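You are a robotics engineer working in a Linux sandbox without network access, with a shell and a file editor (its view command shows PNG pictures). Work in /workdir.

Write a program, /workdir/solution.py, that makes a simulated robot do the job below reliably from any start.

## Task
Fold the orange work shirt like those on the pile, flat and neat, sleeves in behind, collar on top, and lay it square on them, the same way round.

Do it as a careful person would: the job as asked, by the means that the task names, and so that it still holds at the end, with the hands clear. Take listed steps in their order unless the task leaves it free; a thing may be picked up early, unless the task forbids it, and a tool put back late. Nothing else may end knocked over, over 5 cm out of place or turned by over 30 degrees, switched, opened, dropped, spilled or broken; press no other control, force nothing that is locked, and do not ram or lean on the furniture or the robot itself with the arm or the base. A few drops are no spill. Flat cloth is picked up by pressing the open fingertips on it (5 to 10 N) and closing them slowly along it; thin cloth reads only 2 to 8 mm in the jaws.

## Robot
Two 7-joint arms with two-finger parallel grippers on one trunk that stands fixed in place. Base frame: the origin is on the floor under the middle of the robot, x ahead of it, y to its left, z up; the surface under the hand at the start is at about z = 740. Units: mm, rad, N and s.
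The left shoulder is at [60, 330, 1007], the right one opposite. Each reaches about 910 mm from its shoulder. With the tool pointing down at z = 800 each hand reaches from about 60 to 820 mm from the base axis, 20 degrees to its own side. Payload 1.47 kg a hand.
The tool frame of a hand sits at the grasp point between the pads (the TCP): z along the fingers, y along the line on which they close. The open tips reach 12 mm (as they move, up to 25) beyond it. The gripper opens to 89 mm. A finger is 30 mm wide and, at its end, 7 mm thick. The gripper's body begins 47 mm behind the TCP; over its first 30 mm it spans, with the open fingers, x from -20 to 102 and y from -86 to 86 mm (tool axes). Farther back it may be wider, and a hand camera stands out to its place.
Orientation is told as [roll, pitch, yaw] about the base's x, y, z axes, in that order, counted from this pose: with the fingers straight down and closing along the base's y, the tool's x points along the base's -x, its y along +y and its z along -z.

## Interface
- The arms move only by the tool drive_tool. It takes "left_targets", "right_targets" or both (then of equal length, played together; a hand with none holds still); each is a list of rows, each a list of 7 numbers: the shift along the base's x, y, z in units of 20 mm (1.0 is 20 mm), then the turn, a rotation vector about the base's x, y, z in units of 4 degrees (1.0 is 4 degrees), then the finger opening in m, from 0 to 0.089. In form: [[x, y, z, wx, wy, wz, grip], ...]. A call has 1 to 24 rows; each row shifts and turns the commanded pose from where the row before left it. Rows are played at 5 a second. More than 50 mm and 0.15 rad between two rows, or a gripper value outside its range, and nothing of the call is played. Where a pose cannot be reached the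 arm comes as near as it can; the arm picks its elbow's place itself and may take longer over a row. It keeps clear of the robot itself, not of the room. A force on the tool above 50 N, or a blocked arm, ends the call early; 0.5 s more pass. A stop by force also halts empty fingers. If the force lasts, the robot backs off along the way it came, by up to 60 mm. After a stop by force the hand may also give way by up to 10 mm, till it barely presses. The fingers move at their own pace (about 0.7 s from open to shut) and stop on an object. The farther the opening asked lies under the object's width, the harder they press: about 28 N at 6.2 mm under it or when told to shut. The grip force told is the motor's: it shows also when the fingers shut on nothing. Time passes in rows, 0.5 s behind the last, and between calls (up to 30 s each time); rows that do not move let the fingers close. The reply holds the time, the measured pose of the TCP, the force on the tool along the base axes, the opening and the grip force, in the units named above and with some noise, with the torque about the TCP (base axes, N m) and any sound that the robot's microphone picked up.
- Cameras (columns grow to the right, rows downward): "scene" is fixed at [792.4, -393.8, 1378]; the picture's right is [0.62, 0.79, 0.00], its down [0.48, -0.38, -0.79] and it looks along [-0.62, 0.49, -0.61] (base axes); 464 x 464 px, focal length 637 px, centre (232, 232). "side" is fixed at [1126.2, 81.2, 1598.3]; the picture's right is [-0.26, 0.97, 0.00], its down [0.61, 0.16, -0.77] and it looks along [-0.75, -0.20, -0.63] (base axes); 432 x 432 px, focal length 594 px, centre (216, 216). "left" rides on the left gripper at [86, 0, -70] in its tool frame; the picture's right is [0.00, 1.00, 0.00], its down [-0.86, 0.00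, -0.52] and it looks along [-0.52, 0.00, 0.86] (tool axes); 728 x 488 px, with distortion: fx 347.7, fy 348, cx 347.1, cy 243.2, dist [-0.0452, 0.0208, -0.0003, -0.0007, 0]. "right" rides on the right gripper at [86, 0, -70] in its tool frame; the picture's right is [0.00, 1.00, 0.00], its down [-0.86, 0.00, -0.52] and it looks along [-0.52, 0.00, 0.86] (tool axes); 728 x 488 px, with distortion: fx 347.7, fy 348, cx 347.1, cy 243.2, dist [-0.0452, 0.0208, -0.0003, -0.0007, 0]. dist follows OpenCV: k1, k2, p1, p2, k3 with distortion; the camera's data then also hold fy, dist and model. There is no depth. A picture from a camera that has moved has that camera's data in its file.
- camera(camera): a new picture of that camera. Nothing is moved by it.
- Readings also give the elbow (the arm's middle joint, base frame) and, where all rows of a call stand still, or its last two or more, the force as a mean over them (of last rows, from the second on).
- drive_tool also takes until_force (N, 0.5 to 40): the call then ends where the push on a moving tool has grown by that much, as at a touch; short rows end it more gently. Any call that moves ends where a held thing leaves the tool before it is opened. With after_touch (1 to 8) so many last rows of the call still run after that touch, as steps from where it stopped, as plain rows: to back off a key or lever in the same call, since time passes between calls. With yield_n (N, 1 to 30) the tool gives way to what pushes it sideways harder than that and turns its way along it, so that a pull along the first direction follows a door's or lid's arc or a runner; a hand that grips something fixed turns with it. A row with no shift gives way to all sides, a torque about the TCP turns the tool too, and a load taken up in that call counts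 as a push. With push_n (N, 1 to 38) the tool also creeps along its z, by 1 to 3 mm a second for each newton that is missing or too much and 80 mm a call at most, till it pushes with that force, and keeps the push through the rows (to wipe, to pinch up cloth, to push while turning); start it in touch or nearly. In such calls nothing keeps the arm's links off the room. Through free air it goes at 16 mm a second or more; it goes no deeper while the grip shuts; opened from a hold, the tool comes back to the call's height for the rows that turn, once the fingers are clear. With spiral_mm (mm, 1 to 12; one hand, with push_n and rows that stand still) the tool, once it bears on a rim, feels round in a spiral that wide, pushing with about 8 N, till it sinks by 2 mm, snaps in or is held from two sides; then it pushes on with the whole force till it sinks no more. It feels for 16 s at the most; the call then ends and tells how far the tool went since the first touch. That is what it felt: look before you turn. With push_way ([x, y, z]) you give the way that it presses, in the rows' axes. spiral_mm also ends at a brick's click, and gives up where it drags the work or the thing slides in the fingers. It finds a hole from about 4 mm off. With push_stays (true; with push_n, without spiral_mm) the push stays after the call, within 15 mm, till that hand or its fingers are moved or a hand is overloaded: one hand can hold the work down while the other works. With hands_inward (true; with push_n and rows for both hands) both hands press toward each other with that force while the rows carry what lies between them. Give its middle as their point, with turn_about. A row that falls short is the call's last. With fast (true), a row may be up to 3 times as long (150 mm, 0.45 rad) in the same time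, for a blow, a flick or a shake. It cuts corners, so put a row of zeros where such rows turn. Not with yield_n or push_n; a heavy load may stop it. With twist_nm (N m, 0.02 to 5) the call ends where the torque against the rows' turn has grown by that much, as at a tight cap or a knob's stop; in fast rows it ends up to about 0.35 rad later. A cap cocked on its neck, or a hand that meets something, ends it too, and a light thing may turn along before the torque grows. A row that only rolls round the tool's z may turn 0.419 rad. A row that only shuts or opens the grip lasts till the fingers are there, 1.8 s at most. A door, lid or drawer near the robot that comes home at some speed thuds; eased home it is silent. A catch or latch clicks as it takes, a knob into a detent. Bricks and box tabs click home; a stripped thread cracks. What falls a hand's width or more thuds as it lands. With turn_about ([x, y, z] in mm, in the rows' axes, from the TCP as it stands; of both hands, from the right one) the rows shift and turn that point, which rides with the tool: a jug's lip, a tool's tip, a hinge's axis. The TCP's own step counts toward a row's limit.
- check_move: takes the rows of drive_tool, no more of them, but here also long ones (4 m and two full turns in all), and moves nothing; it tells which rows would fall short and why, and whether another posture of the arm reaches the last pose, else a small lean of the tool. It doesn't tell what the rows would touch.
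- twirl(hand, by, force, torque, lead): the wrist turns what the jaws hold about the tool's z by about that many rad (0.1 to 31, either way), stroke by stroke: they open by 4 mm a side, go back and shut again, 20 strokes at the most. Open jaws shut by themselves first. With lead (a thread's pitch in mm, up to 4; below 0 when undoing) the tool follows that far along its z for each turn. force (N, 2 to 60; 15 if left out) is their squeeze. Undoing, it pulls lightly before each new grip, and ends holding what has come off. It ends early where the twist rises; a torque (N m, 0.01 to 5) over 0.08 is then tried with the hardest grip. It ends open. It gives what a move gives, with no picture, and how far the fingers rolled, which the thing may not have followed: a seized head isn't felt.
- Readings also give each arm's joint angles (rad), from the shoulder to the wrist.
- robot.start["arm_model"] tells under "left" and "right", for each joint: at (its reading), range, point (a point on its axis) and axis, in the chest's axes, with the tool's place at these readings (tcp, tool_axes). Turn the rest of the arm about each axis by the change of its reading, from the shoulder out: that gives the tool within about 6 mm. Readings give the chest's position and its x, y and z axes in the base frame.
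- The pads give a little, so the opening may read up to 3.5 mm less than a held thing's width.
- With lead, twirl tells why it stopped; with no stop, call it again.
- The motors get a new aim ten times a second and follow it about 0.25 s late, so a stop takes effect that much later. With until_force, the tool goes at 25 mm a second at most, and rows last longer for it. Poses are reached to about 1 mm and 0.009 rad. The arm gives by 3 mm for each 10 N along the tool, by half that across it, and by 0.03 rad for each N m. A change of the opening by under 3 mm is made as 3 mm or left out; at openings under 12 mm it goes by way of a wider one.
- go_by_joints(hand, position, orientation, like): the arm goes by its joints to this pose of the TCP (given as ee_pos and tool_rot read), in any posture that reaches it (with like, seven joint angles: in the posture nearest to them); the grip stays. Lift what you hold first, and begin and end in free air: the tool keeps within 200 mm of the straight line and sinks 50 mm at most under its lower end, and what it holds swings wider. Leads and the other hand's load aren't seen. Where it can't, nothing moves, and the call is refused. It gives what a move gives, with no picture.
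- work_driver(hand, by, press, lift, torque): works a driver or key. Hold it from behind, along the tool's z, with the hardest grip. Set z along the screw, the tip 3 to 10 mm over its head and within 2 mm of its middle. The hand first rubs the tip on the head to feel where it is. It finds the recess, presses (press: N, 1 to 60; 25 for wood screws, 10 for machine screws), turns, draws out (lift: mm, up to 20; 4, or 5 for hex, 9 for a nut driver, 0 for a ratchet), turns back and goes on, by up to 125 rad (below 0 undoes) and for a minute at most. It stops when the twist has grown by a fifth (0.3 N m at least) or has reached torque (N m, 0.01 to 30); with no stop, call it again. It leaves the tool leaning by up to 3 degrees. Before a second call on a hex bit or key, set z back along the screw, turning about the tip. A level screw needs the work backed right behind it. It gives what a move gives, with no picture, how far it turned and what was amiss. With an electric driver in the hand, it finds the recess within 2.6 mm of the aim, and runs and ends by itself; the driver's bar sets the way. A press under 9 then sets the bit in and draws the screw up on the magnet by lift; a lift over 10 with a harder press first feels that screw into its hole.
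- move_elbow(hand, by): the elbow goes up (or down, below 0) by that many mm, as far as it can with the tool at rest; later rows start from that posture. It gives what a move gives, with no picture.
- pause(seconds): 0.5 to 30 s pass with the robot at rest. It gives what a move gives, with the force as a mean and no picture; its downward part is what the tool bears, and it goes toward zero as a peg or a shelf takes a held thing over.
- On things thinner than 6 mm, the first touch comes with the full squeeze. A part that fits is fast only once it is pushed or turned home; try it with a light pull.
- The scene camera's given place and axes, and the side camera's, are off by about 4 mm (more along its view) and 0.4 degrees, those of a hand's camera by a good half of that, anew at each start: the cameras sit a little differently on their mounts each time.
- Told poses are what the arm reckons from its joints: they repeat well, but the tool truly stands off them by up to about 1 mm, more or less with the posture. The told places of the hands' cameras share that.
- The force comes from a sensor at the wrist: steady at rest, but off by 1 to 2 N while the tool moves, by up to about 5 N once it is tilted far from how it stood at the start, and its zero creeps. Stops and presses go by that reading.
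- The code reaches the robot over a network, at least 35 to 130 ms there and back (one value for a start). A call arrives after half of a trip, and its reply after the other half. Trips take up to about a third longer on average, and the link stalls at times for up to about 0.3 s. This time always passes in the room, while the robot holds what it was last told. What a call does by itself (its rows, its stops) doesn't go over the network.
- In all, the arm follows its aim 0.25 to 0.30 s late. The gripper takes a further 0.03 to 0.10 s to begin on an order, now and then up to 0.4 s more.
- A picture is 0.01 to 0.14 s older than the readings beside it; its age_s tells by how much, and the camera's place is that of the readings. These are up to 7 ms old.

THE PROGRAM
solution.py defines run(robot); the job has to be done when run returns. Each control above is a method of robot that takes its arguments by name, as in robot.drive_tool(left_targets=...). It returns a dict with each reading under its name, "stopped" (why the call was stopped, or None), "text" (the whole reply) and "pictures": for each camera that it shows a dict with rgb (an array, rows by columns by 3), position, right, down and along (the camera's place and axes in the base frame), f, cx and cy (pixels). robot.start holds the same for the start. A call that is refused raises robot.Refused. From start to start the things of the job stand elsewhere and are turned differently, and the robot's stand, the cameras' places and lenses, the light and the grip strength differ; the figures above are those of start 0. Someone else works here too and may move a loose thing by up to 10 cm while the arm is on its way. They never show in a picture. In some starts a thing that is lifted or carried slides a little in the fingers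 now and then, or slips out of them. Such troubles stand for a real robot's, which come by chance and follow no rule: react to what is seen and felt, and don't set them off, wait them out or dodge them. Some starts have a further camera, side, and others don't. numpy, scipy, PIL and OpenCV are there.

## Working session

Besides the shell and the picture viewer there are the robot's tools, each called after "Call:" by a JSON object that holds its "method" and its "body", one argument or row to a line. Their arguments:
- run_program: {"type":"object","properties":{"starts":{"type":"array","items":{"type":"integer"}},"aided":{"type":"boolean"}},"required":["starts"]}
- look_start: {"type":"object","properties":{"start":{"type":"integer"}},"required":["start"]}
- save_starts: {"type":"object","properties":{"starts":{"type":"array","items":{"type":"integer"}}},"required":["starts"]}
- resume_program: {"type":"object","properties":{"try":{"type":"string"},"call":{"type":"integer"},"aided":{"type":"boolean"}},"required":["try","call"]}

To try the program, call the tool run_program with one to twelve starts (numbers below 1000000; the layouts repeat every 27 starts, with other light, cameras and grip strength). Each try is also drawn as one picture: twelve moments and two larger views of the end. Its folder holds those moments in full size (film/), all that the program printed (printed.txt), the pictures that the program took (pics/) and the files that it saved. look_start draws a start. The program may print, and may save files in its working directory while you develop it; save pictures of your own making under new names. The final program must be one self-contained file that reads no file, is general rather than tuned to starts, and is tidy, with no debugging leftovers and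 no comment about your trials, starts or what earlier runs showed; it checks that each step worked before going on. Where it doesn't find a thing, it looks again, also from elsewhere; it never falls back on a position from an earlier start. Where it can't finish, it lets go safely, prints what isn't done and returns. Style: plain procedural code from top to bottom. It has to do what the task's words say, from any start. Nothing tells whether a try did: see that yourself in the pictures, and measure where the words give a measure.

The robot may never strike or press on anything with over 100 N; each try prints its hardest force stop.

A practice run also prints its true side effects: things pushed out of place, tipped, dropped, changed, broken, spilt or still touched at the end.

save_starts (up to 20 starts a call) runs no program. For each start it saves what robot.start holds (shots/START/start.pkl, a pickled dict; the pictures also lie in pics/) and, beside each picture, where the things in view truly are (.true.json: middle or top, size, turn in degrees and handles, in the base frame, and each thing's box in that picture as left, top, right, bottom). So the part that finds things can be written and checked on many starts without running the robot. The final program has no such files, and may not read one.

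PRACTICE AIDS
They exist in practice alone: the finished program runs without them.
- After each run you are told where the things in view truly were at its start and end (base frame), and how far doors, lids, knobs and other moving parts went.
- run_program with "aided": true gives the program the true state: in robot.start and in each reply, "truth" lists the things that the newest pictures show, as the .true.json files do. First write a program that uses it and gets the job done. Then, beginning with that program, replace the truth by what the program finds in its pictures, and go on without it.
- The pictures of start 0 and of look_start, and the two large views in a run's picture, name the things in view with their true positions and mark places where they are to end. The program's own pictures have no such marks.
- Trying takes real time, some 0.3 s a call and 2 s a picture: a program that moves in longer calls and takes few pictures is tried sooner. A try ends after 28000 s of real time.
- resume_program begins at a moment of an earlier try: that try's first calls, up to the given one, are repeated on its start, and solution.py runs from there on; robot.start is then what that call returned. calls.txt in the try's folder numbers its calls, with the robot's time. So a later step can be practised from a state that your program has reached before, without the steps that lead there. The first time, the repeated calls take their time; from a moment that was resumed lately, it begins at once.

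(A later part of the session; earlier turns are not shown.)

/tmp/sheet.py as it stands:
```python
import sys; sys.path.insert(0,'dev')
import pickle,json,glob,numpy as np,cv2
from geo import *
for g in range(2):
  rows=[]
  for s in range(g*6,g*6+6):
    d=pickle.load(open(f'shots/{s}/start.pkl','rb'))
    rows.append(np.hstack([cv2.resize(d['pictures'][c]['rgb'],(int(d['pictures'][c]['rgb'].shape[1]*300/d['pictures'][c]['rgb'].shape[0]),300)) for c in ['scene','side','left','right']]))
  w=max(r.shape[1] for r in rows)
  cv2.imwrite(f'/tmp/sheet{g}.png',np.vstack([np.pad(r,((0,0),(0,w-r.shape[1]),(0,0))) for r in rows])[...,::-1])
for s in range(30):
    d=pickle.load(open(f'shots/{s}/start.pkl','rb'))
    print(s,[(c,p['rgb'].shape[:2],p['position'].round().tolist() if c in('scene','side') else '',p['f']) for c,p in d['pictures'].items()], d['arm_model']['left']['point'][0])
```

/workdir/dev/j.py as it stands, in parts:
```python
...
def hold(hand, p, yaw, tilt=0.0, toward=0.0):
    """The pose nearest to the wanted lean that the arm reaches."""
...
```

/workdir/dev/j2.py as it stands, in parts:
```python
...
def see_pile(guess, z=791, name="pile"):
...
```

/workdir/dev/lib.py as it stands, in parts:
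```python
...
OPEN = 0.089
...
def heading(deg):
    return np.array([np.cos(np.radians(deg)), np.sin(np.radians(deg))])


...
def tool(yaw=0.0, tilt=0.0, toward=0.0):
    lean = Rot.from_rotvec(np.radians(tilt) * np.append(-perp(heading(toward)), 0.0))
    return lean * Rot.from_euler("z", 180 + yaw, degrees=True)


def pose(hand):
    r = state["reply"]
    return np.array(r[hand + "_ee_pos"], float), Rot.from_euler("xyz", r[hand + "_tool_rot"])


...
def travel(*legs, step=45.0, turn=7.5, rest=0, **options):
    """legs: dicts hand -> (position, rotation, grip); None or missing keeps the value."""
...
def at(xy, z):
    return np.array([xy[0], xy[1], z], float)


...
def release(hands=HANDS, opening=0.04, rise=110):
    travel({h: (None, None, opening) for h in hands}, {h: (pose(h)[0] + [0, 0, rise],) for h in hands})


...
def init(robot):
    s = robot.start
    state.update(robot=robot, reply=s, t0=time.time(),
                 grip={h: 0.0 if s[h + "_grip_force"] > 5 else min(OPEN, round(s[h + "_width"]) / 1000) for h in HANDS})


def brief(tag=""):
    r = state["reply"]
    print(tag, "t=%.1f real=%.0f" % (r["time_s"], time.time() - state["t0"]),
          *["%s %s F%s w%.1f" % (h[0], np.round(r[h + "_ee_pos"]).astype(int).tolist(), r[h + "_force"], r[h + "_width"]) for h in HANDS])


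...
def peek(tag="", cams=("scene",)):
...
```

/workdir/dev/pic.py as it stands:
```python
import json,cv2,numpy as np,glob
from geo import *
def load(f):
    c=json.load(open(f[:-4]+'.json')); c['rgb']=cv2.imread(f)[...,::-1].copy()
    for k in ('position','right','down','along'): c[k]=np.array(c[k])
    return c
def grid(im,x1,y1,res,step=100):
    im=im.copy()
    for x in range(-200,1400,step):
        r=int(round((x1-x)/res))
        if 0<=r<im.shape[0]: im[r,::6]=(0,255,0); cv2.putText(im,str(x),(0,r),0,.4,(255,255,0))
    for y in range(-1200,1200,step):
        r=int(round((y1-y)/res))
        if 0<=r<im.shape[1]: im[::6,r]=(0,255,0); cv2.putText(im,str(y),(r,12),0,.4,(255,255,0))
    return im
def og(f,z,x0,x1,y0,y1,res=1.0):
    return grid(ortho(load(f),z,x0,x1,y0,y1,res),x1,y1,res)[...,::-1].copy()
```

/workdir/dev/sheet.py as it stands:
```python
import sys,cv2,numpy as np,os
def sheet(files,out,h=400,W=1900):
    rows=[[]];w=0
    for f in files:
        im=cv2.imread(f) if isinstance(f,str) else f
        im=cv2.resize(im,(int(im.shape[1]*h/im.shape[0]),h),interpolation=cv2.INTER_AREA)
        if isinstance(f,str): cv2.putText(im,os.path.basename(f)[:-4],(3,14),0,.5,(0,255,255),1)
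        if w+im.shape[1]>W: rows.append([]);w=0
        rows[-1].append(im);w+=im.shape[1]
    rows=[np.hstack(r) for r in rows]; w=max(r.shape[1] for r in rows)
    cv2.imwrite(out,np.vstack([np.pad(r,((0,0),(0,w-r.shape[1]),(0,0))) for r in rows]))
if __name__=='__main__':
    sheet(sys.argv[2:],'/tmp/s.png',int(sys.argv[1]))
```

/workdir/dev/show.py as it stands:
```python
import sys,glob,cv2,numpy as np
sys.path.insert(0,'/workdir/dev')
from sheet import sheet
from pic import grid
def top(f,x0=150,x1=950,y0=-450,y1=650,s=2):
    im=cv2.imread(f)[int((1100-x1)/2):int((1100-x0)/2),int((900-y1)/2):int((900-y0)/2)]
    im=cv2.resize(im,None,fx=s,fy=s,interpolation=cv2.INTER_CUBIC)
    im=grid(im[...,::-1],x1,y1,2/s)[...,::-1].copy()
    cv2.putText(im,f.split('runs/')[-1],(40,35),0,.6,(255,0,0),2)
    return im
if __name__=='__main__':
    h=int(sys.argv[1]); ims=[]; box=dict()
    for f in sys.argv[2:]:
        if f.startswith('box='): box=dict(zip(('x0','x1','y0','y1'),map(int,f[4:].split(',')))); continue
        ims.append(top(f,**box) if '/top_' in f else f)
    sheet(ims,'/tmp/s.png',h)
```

View /tmp/s.png

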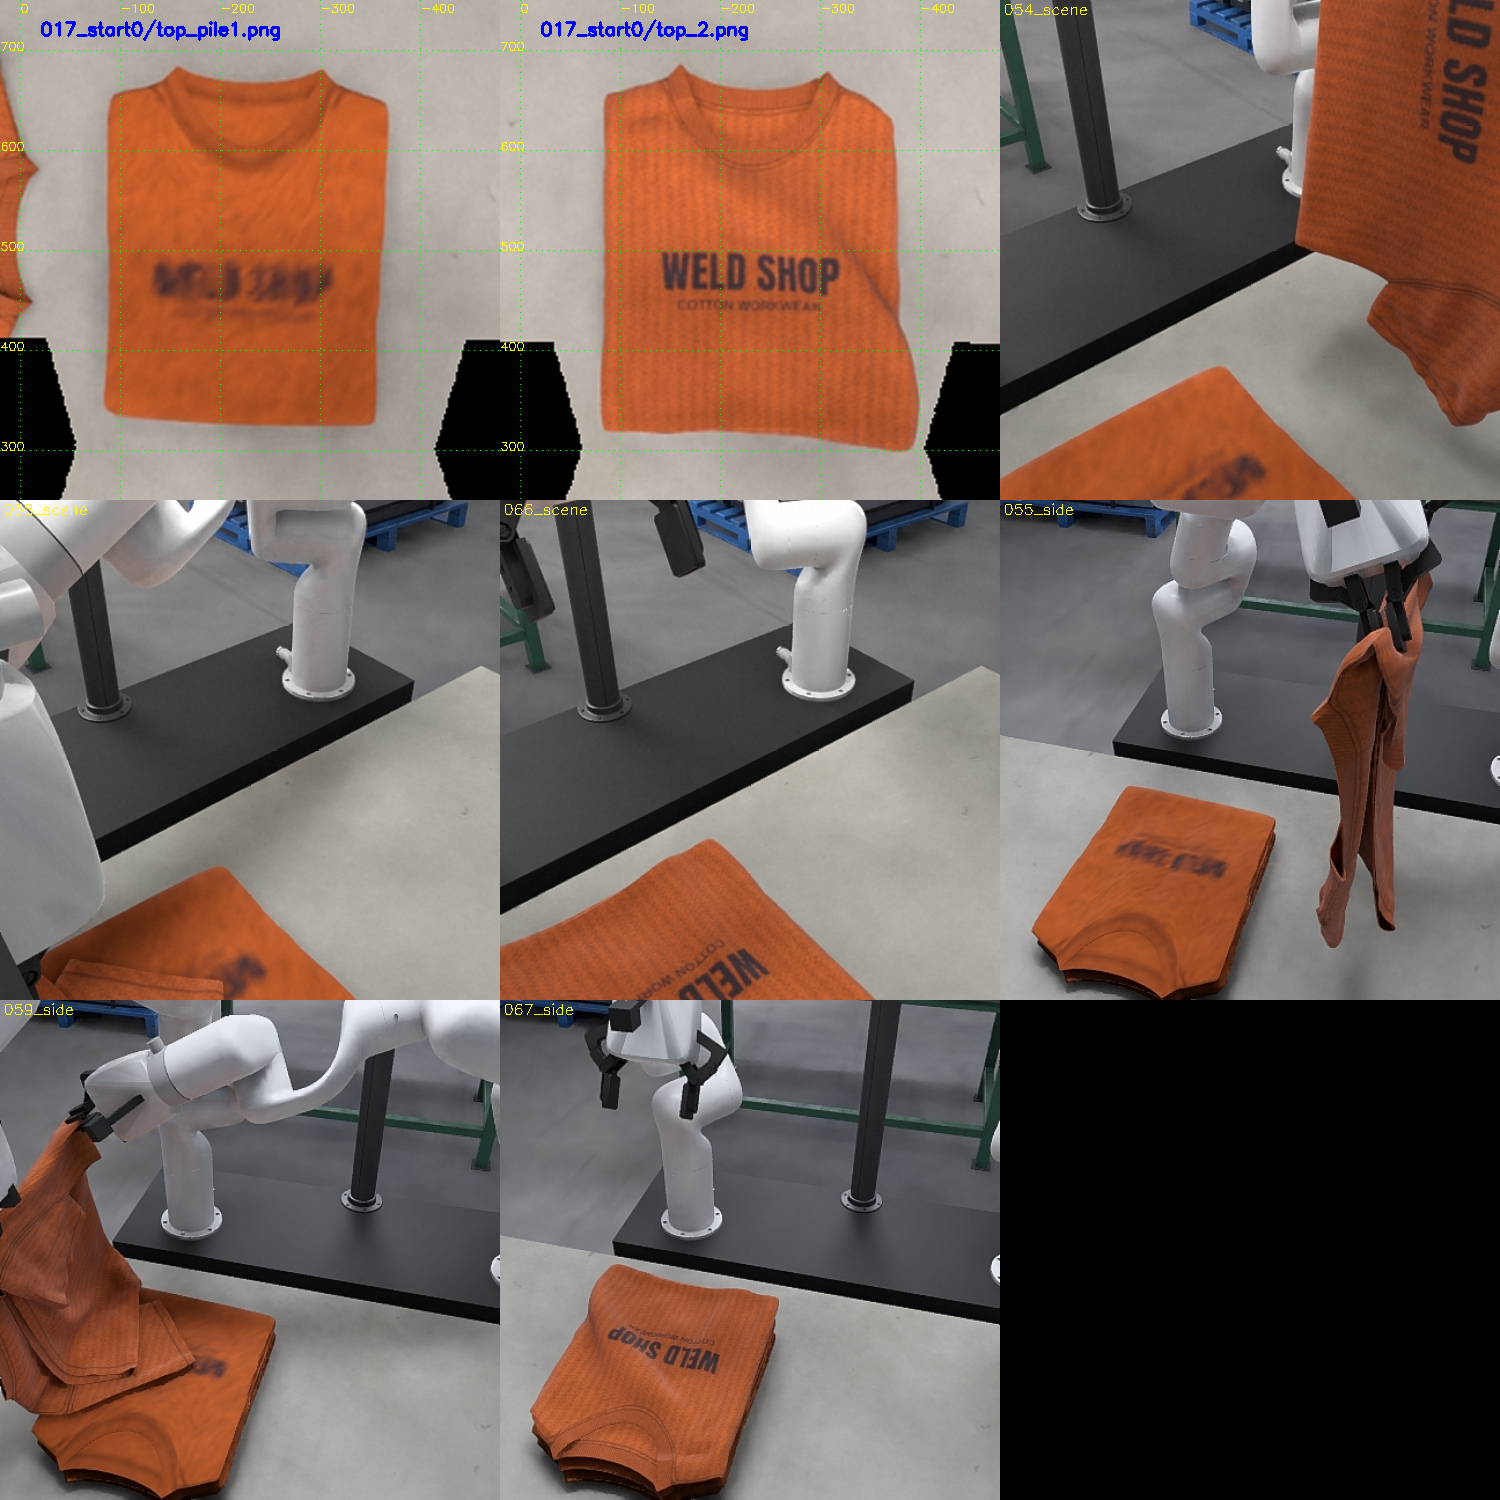

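View /workdir/runs/017_start0/film.png

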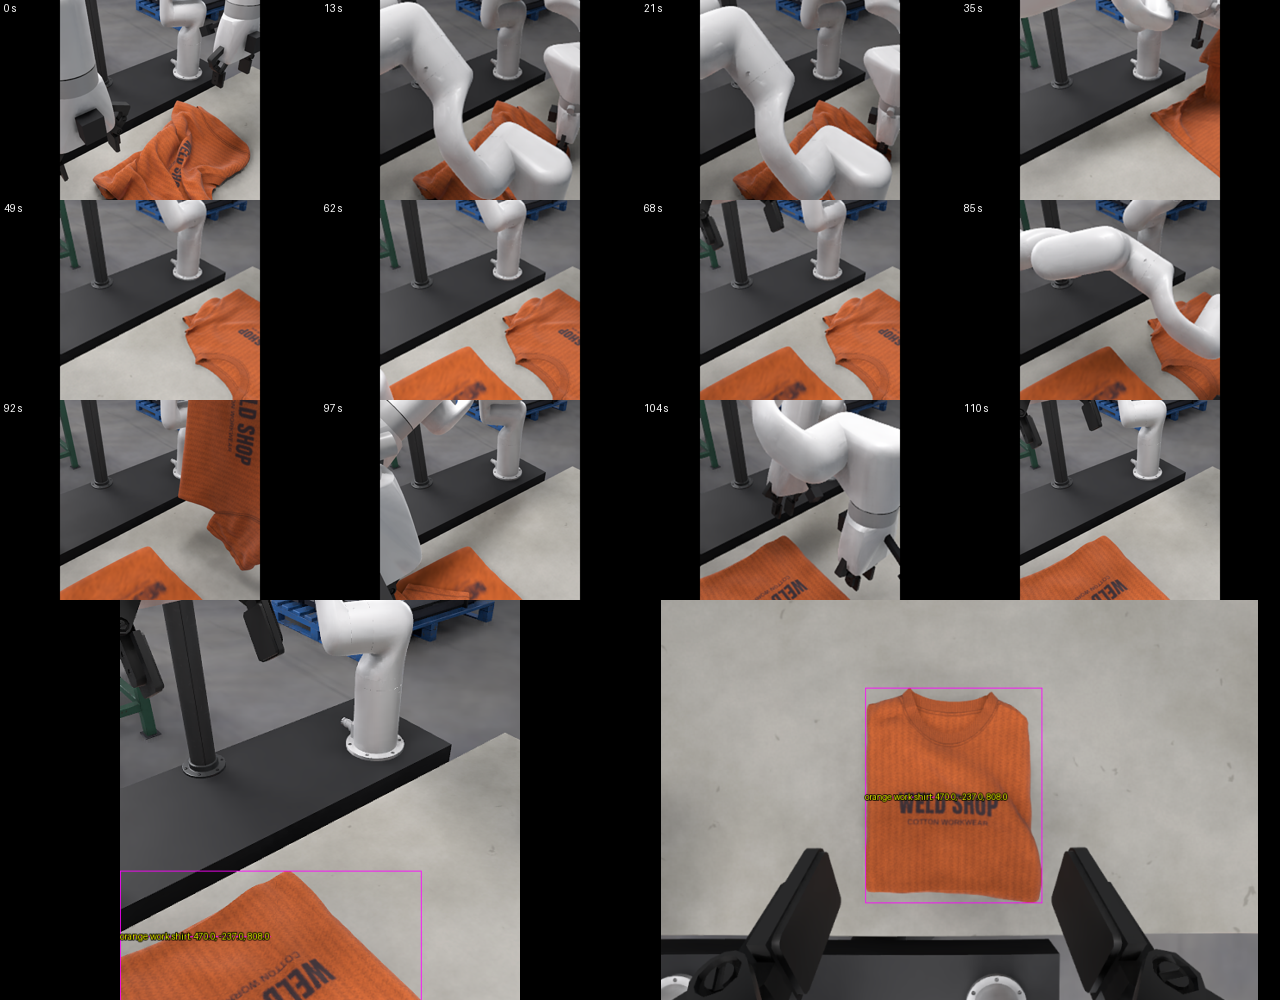

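```bash
cd /workdir; tail -18 runs/017_start0/calls.txt; python3 dev/show.py 750 runs/017_start0/pics/059_side.png runs/017_start0/pics/067_side.png
```

```text
34 76.1 s drive_tool
35 85.3 s drive_tool
36 86.6 s drive_tool
37 86.7 s camera
38 86.8 s camera
39 91.8 s drive_tool
40 91.8 s camera
41 91.9 s camera
42 97.3 s drive_tool
43 97.3 s camera
44 97.4 s camera
45 101.6 s drive_tool
46 104.0 s drive_tool
47 106.9 s drive_tool
48 109.3 s drive_tool
49 109.3 s camera
50 109.5 s camera
51 109.6 s camera
```

View /tmp/s.png

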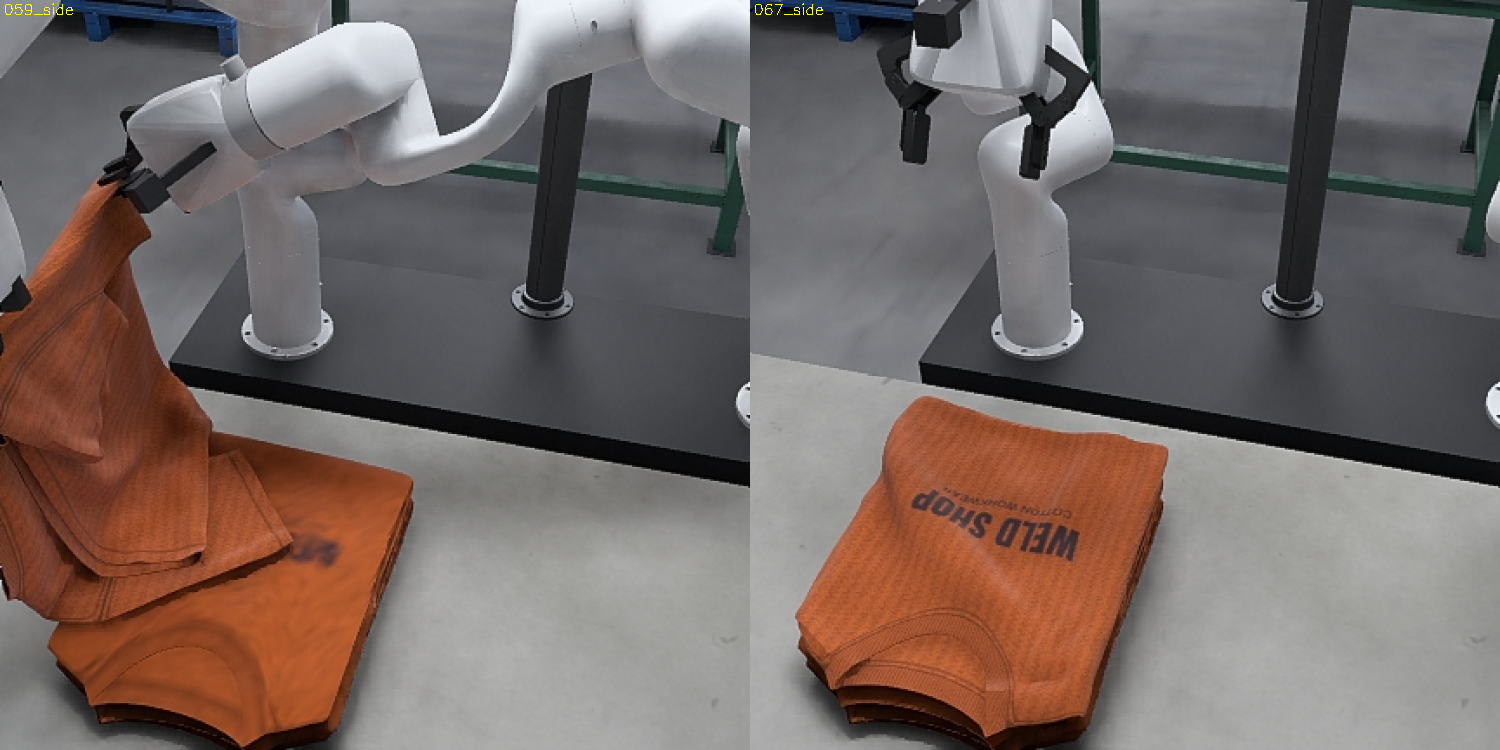

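```bash
cd /workdir; cat > /tmp/bp.py <<'EOF'
import json,sys,numpy as np
c=json.load(open(sys.argv[1])); s=float(sys.argv[2]); z=float(sys.argv[3])
c=c.get('camera',c)
for a in sys.argv[4:]:
    u,v=np.array(a.split(','),float)*s
    d=np.array(c['along'])+np.array(c['right'])*(u-c['cx'])/c['f']+np.array(c['down'])*(v-c['cy'])/c['f']
    p=np.array(c['position']); print(a,(p+d*(z-p[2])/d[2]).round())
EOF
python3 /tmp/bp.py runs/017_start0/pics/059_side.json 0.576 803 210,430 205,555 110,575 240,450 292,540 100,620 50,615 410,478 330,725; python3 - <<'EOF'
import cv2
a=[cv2.resize(cv2.imread(f'/workdir/runs/017_start0/pics/{n}.png'),None,fx=1.6,fy=1.6,interpolation=cv2.INTER_CUBIC)[:690,:740] for n in ('055_side','054_scene')]
import numpy as np
cv2.imwrite('/tmp/s.png',np.hstack(a))
EOF
```

```text
210,430 [ 336. -326.  803.]
205,555 [ 510. -261.  803.]
110,575 [ 558. -341.  803.]
240,450 [ 358. -281.  803.]
292,540 [ 469. -183.  803.]
100,620 [ 610. -326.  803.]
50,615 [ 617. -374.  803.]
410,478 [351. -87. 803.]
330,725 [659. -84. 803.]
```

View /tmp/s.png

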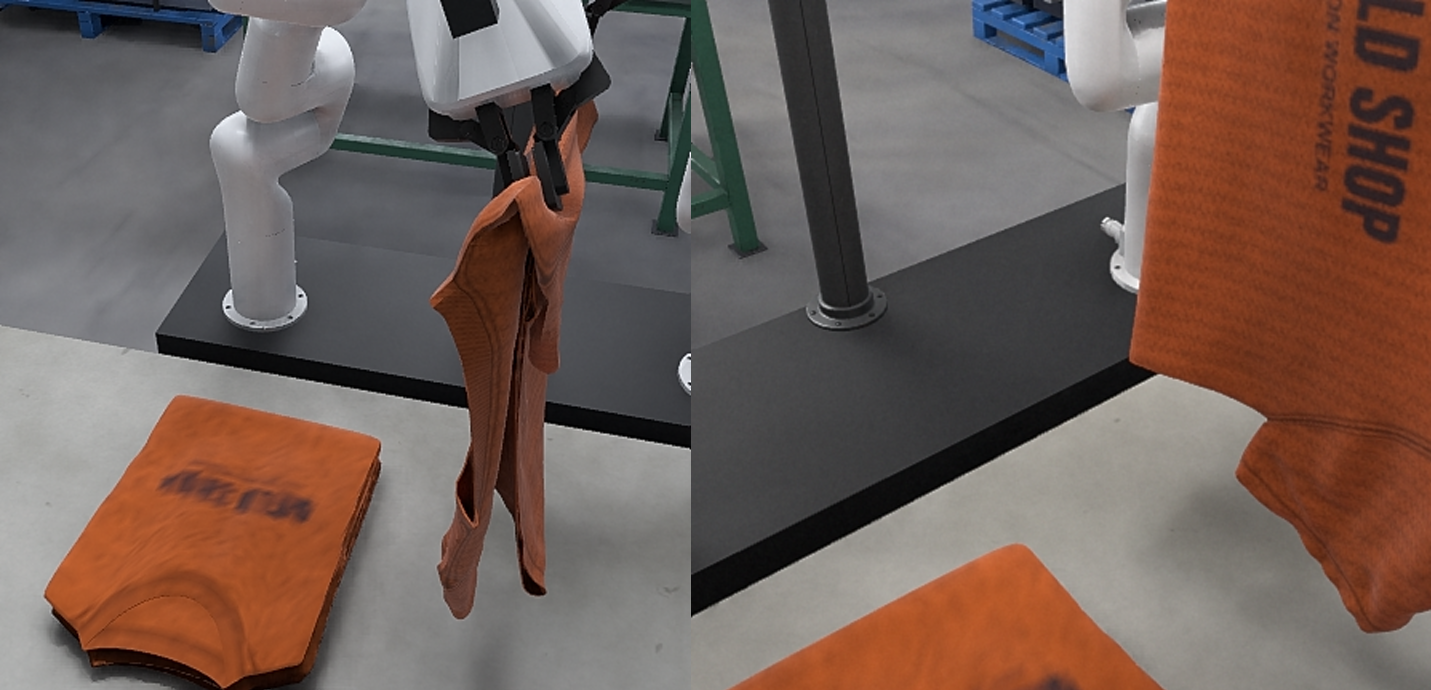

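```bash
cd /workdir; cat > dev/e15.py <<'EOF'
def run(robot):
    init(robot)
    centre, turn = np.array([504.0, -225.0]), -0.8
    span = np.linalg.norm(pose("left")[0] - pose("right")[0]) - 2
    f, l = heading(turn), heading(turn + 90)
    first = centre - 154 * f

    def leg(v, z, lean, step=45, dv=0, dz=0):
        p = first + v * l
        return {"left": hold("left", at(p + dv * l, z + dz), turn, lean, turn - 90), "right": hold("right", at(p + span * f, z), turn), "step": step}
    travel(leg(200, 1170, 25), leg(50, 990, 45), leg(-110, 935, 58))
    peek("low", ("side",))
    travel(leg(-215, 1010, 65, 35), leg(-245, 1070, 68, 30))
    peek("far", ("side",))
    travel(leg(-150, 1085, 60, 32), leg(-70, 1035, 50, 32))
    peek("over", ("side",))
    travel(leg(84, 864, 25, 35), leg(125, 839, 15, 22))
    brief("laid2")
    release(opening=0.03)
    travel({"left": ([450, 300, 1220], tool(0, 31), OPEN), "right": hold("right", at(centre + [-55, 0], 1220), 0, 31) + (OPEN,)})
    see_pile(centre, 815, "2")
    peek("done", ("side",))
EOF
cat dev/lib.py dev/j.py dev/j2.py dev/e15.py > solution.py
```

```text
(no output)
```

Call:
{"method": "resume_program", "body": {
  "try": "017_start0",
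  "call": 39,
  "aided": true
}}

```text
start 0: the program ran to its end; ended at 109 s after 12 calls; force stops 0; side effects: wear pile was pushed out of place; picture: runs/018_start0/film.png
truly, at the start (base frame, mm): orange work shirt middle [408.0, -37.0, 759.0], its own corners (two of the hem, then the upper outer ends) [[287.0, 182.0, 742.0], [366.0, -258.0, 745.0], [527.0, -197.0, 741.0], [391.0, 163.0, 741.0]], the middle of its top edge [518.0, -38.0, 742.0], 37% lying open; folded orange work shirt middle [506.0, -603.0, 789.0], turned -84.0 degrees; folded orange work shirt middle [515.0, -589.0, 769.0], turned -83.0 degrees; folded orange work shirt middle [511.0, -597.0, 749.0], turned -85.0 degrees
truly, at the end (base frame, mm): orange work shirt middle [470.0, -233.0, 811.0], its own corners (two of the hem, then the upper outer ends) [[628.0, -170.0, 800.0], [518.0, -258.0, 804.0], [490.0, -190.0, 801.0], [535.0, -248.0, 815.0]], the middle of its top edge [665.0, -233.0, 800.0], 30% lying open; folded orange work shirt middle [506.0, -224.0, 789.0], turned -92.0 degrees
low t=96.0 real=54 l [346, -333, 934] F[1.0, 0.4, -0.6] w6.4 r [602, -335, 933] F[-0.5, 0.1, -0.7] w6.8
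  truth  own [[619, -299, 840], [544, -38, 748], [523, 24, 742], [524, -203, 815]] neck [664.0, -280.0, 805.0] top 933.0 open 0.34
far t=98.8 real=99 l [346, -469, 1070] F[0.8, 0.0, -0.5] w6.0 r [599, -473, 1069] F[-0.4, 0.3, -0.7] w6.8
  truth  own [[615, -459, 968], [516, -263, 809], [489, -192, 809], [523, -424, 872]] neck [657.0, -466.0, 917.0] top 1071.0 open 0.25
over t=100.9 real=126 l [350, -293, 1035] F[0.2, -0.2, -0.1] w6.0 r [600, -297, 1036] F[0.2, -0.5, -0.2] w6.8
  truth  own [[622, -304, 937], [516, -263, 809], [488, -192, 809], [536, -282, 828]] neck [661.0, -334.0, 886.0] top 1032.0 open 0.16
laid2 t=103.5 real=167 l [352, -98, 840] F[0.4, -1.0, 1.6] w6.0 r [604, -101, 839] F[-0.1, -1.1, 0.8] w7.6
2 [ 484. -236.] -0.4 [402. 306.] [([506.0, -224.0], -2.0)]
done t=108.9 real=198 l [450, 299, 1221] F[-0.3, 0.4, -0.1] w88.8 r [449, -225, 1220] F[0.2, -0.1, -0.4] w88.8
  truth  own [[628, -170, 800], [518, -258, 804], [490, -190, 801], [535, -248, 815]] neck [665.0, -233.0, 800.0] top 850.0 open 0.3
```

```bash
cd /workdir; d=$(ls -d runs/*/ | tail -1); python3 dev/show.py 500 box=250,750,-480,20 $d/top_2.png $(ls $d/pics/*side.png | tail -4)
```

```text
(no output)
```

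View /tmp/s.png

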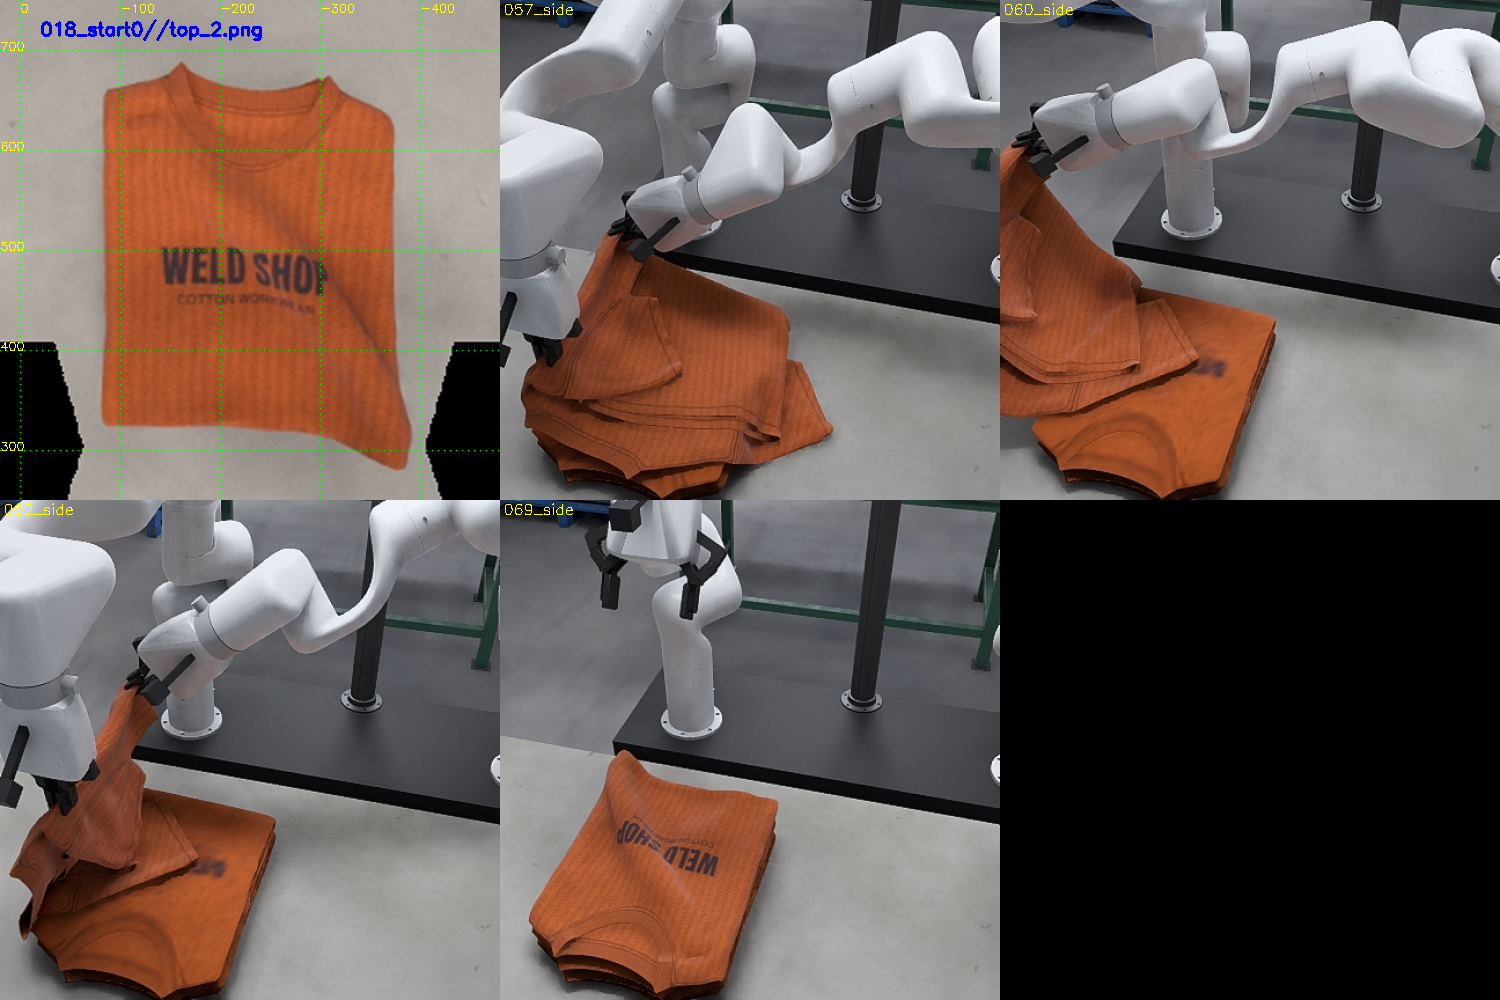

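```bash
cd /workdir; python3 - <<'EOF'
import cv2,numpy as np
a=[cv2.resize(cv2.imread(f'/workdir/runs/018_start0/pics/{n}.png')[150:432,0:300],None,fx=2.6,fy=2.6,interpolation=cv2.INTER_CUBIC) for n in ('057_side','060_side')]
a=[np.clip(x.astype(float)*1.4,0,255).astype(np.uint8) for x in a]
cv2.imwrite('/tmp/s.png',np.hstack(a))
EOF
python3 /tmp/bp.py runs/018_start0/pics/057_side.json 0.864 805 150,255 290,305 290,330;python3 /tmp/bp.py runs/018_start0/pics/057_side.json 0.864 750 290,330 280,440 300,362 332,432;  python3 /tmp/bp.py runs/018_start0/pics/060_side.json 0.864 805 140,285 135,370
```

```text
150,255 [ 254. -339.  805.]
290,305 [315. -68. 805.]
290,330 [371. -55. 805.]
290,330 [319. -65. 750.]
280,440 [538. -31. 750.]
300,362 [384. -34. 750.]
332,432 [505.  40. 750.]
140,285 [ 334. -326.  805.]
135,370 [ 512. -262.  805.]
```

View /tmp/s.png

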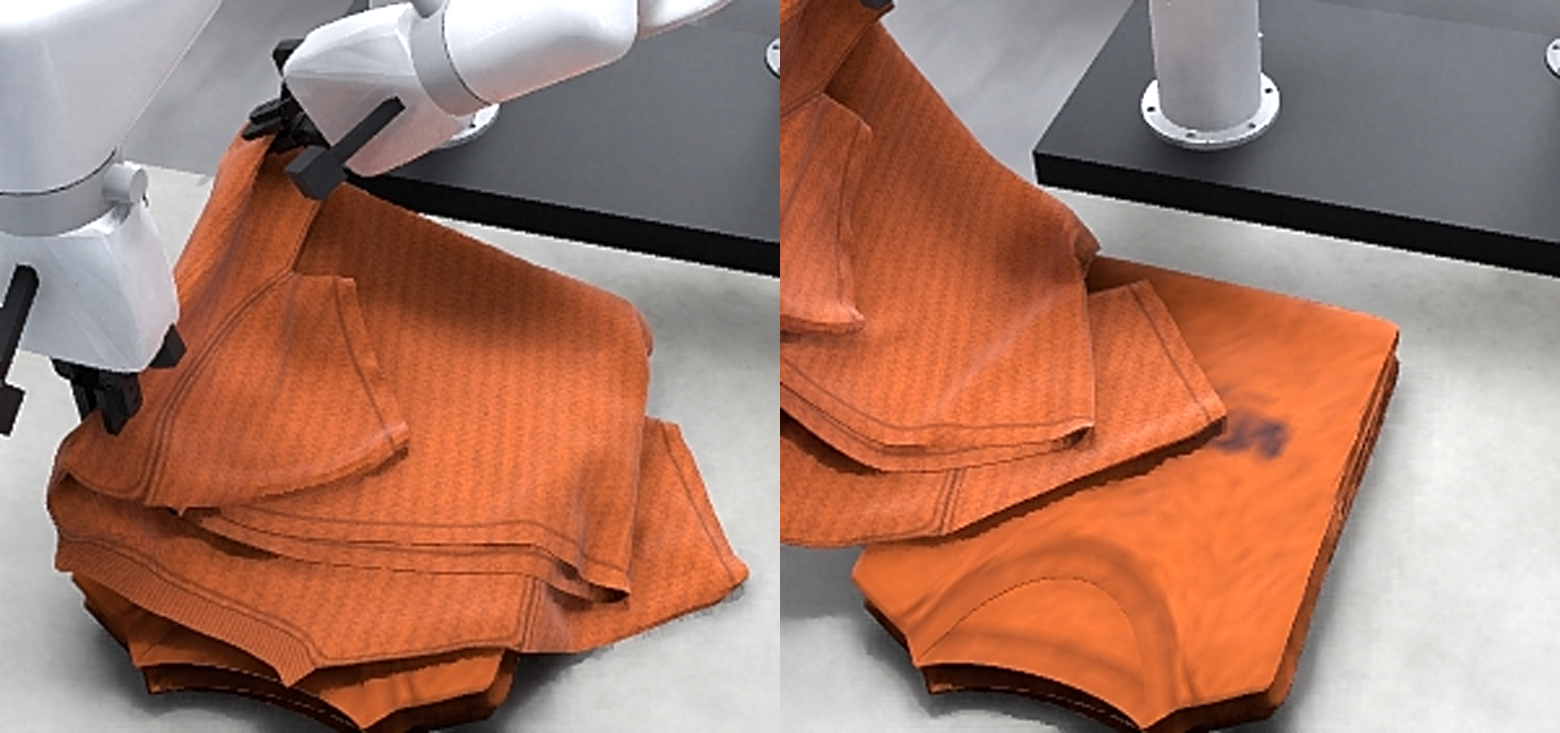

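```bash
cd /workdir; cat > dev/e15.py <<'EOF'
def run(robot):
    init(robot)
    centre, turn = np.array([504.0, -225.0]), -0.8
    span = np.linalg.norm(pose("left")[0] - pose("right")[0]) - 2
    f, l = heading(turn), heading(turn + 90)
    first = centre - 154 * f

    def leg(v, z, lean, step=45, df=0, dv=0, dz=0):
        p = first + v * l + df * f
        return {"left": hold("left", at(p + dv * l, z + dz), turn, lean, turn - 90), "right": hold("right", at(p + span * f, z), turn), "step": step}
    travel(leg(170, 1260, 25, df=30), leg(30, 1170, 40, df=30), leg(-60, 1100, 52, df=30))
    peek("low", ("side",))
    travel(leg(-160, 1060, 60, 35, df=30), leg(-235, 1075, 68, 30, df=25))
    peek("far", ("side",))
    travel(leg(-150, 1095, 60, 32, df=15), leg(-70, 1040, 50, 32, df=8))
    peek("over", ("side",))
    travel(leg(84, 864, 25, 35), leg(125, 839, 15, 22))
    brief("laid2")
    release(opening=0.03)
    travel({"left": ([450, 300, 1220], tool(0, 31), OPEN), "right": hold("right", at(centre + [-55, 0], 1220), 0, 31) + (OPEN,)})
    see_pile(centre, 815, "2")
    peek("done", ("side",))
EOF
cat dev/lib.py dev/j.py dev/j2.py dev/e15.py > solution.py
cat > dev/v.sh <<'EOF'
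cd /workdir; d=$(ls -d runs/* | tail -1); python3 - $d <<'PY'
import cv2,numpy as np,sys,glob
sys.path.insert(0,'/workdir/dev')
from show import top
from sheet import sheet
d=sys.argv[1]
ims=[top(d+'/top_2.png',250,750,-480,20)]
for f in sorted(glob.glob(d+'/pics/*side.png')):
    if '000_' in f: continue
    ims.append(np.clip(cv2.imread(f)[130:432,0:302].astype(float)*1.3,0,255).astype(np.uint8))
sheet(ims,'/tmp/s.png',500)
PY
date
EOF
```

```text
(no output)
```

Call:
{"method": "resume_program", "body": {
  "try": "017_start0",
  "call": 39,
  "aided": true
}}

```text
start 0: the program ran to its end; ended at 109 s after 12 calls; force stops 0; side effects: wear pile was pushed out of place; picture: runs/019_start0/film.png
truly, at the start (base frame, mm): orange work shirt middle [408.0, -37.0, 759.0], its own corners (two of the hem, then the upper outer ends) [[287.0, 182.0, 742.0], [366.0, -258.0, 745.0], [527.0, -197.0, 741.0], [391.0, 163.0, 741.0]], the middle of its top edge [518.0, -38.0, 742.0], 37% lying open; folded orange work shirt middle [506.0, -603.0, 789.0], turned -84.0 degrees; folded orange work shirt middle [515.0, -589.0, 769.0], turned -83.0 degrees; folded orange work shirt middle [511.0, -597.0, 749.0], turned -85.0 degrees
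truly, at the end (base frame, mm): orange work shirt middle [483.0, -235.0, 809.0], its own corners (two of the hem, then the upper outer ends) [[629.0, -169.0, 802.0], [565.0, -260.0, 804.0], [536.0, -191.0, 800.0], [540.0, -269.0, 809.0]], the middle of its top edge [676.0, -228.0, 800.0], 31% lying open; folded orange work shirt middle [506.0, -224.0, 789.0], turned -92.0 degrees
low t=95.2 real=43 l [377, -284, 1100] F[0.9, 0.3, -0.6] w6.4 r [633, -287, 1098] F[-0.4, -0.3, -0.9] w6.8
  truth  own [[653, -280, 998], [606, -120, 811], [583, -66, 765], [562, -258, 896]] neck [695.0, -292.0, 947.0] top 1098.0 open 0.2
far t=97.2 real=67 l [372, -458, 1075] F[0.7, 0.1, -0.4] w6.4 r [624, -461, 1075] F[-0.3, 0.0, -0.7] w6.8
  truth  own [[642, -452, 974], [566, -264, 812], [535, -191, 806], [551, -422, 875]] neck [686.0, -456.0, 924.0] top 1076.0 open 0.24
over t=99.4 real=92 l [356, -293, 1040] F[0.7, -0.1, -0.4] w6.0 r [608, -297, 1040] F[-0.2, -0.5, -0.6] w6.8
  truth  own [[631, -297, 941], [566, -264, 810], [535, -192, 807], [541, -283, 834]] neck [673.0, -317.0, 888.0] top 1037.0 open 0.17
laid2 t=102.1 real=129 l [352, -98, 840] F[0.4, -1.0, 1.4] w6.0 r [604, -102, 840] F[-0.2, -1.5, 0.2] w7.2
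2 [ 499. -234.] -0.4 [384. 302.] [([506.0, -224.0], -2.0)]
done t=108.8 real=154 l [450, 299, 1220] F[-0.2, 0.9, 0.0] w88.8 r [449, -224, 1219] F[0.5, -0.1, -0.3] w88.8
  truth  own [[629, -169, 802], [565, -260, 804], [536, -191, 800], [540, -269, 809]] neck [676.0, -228.0, 800.0] top 836.0 open 0.31
```

```bash
sh /workdir/dev/v.sh
```

```text
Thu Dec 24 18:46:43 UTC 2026
```

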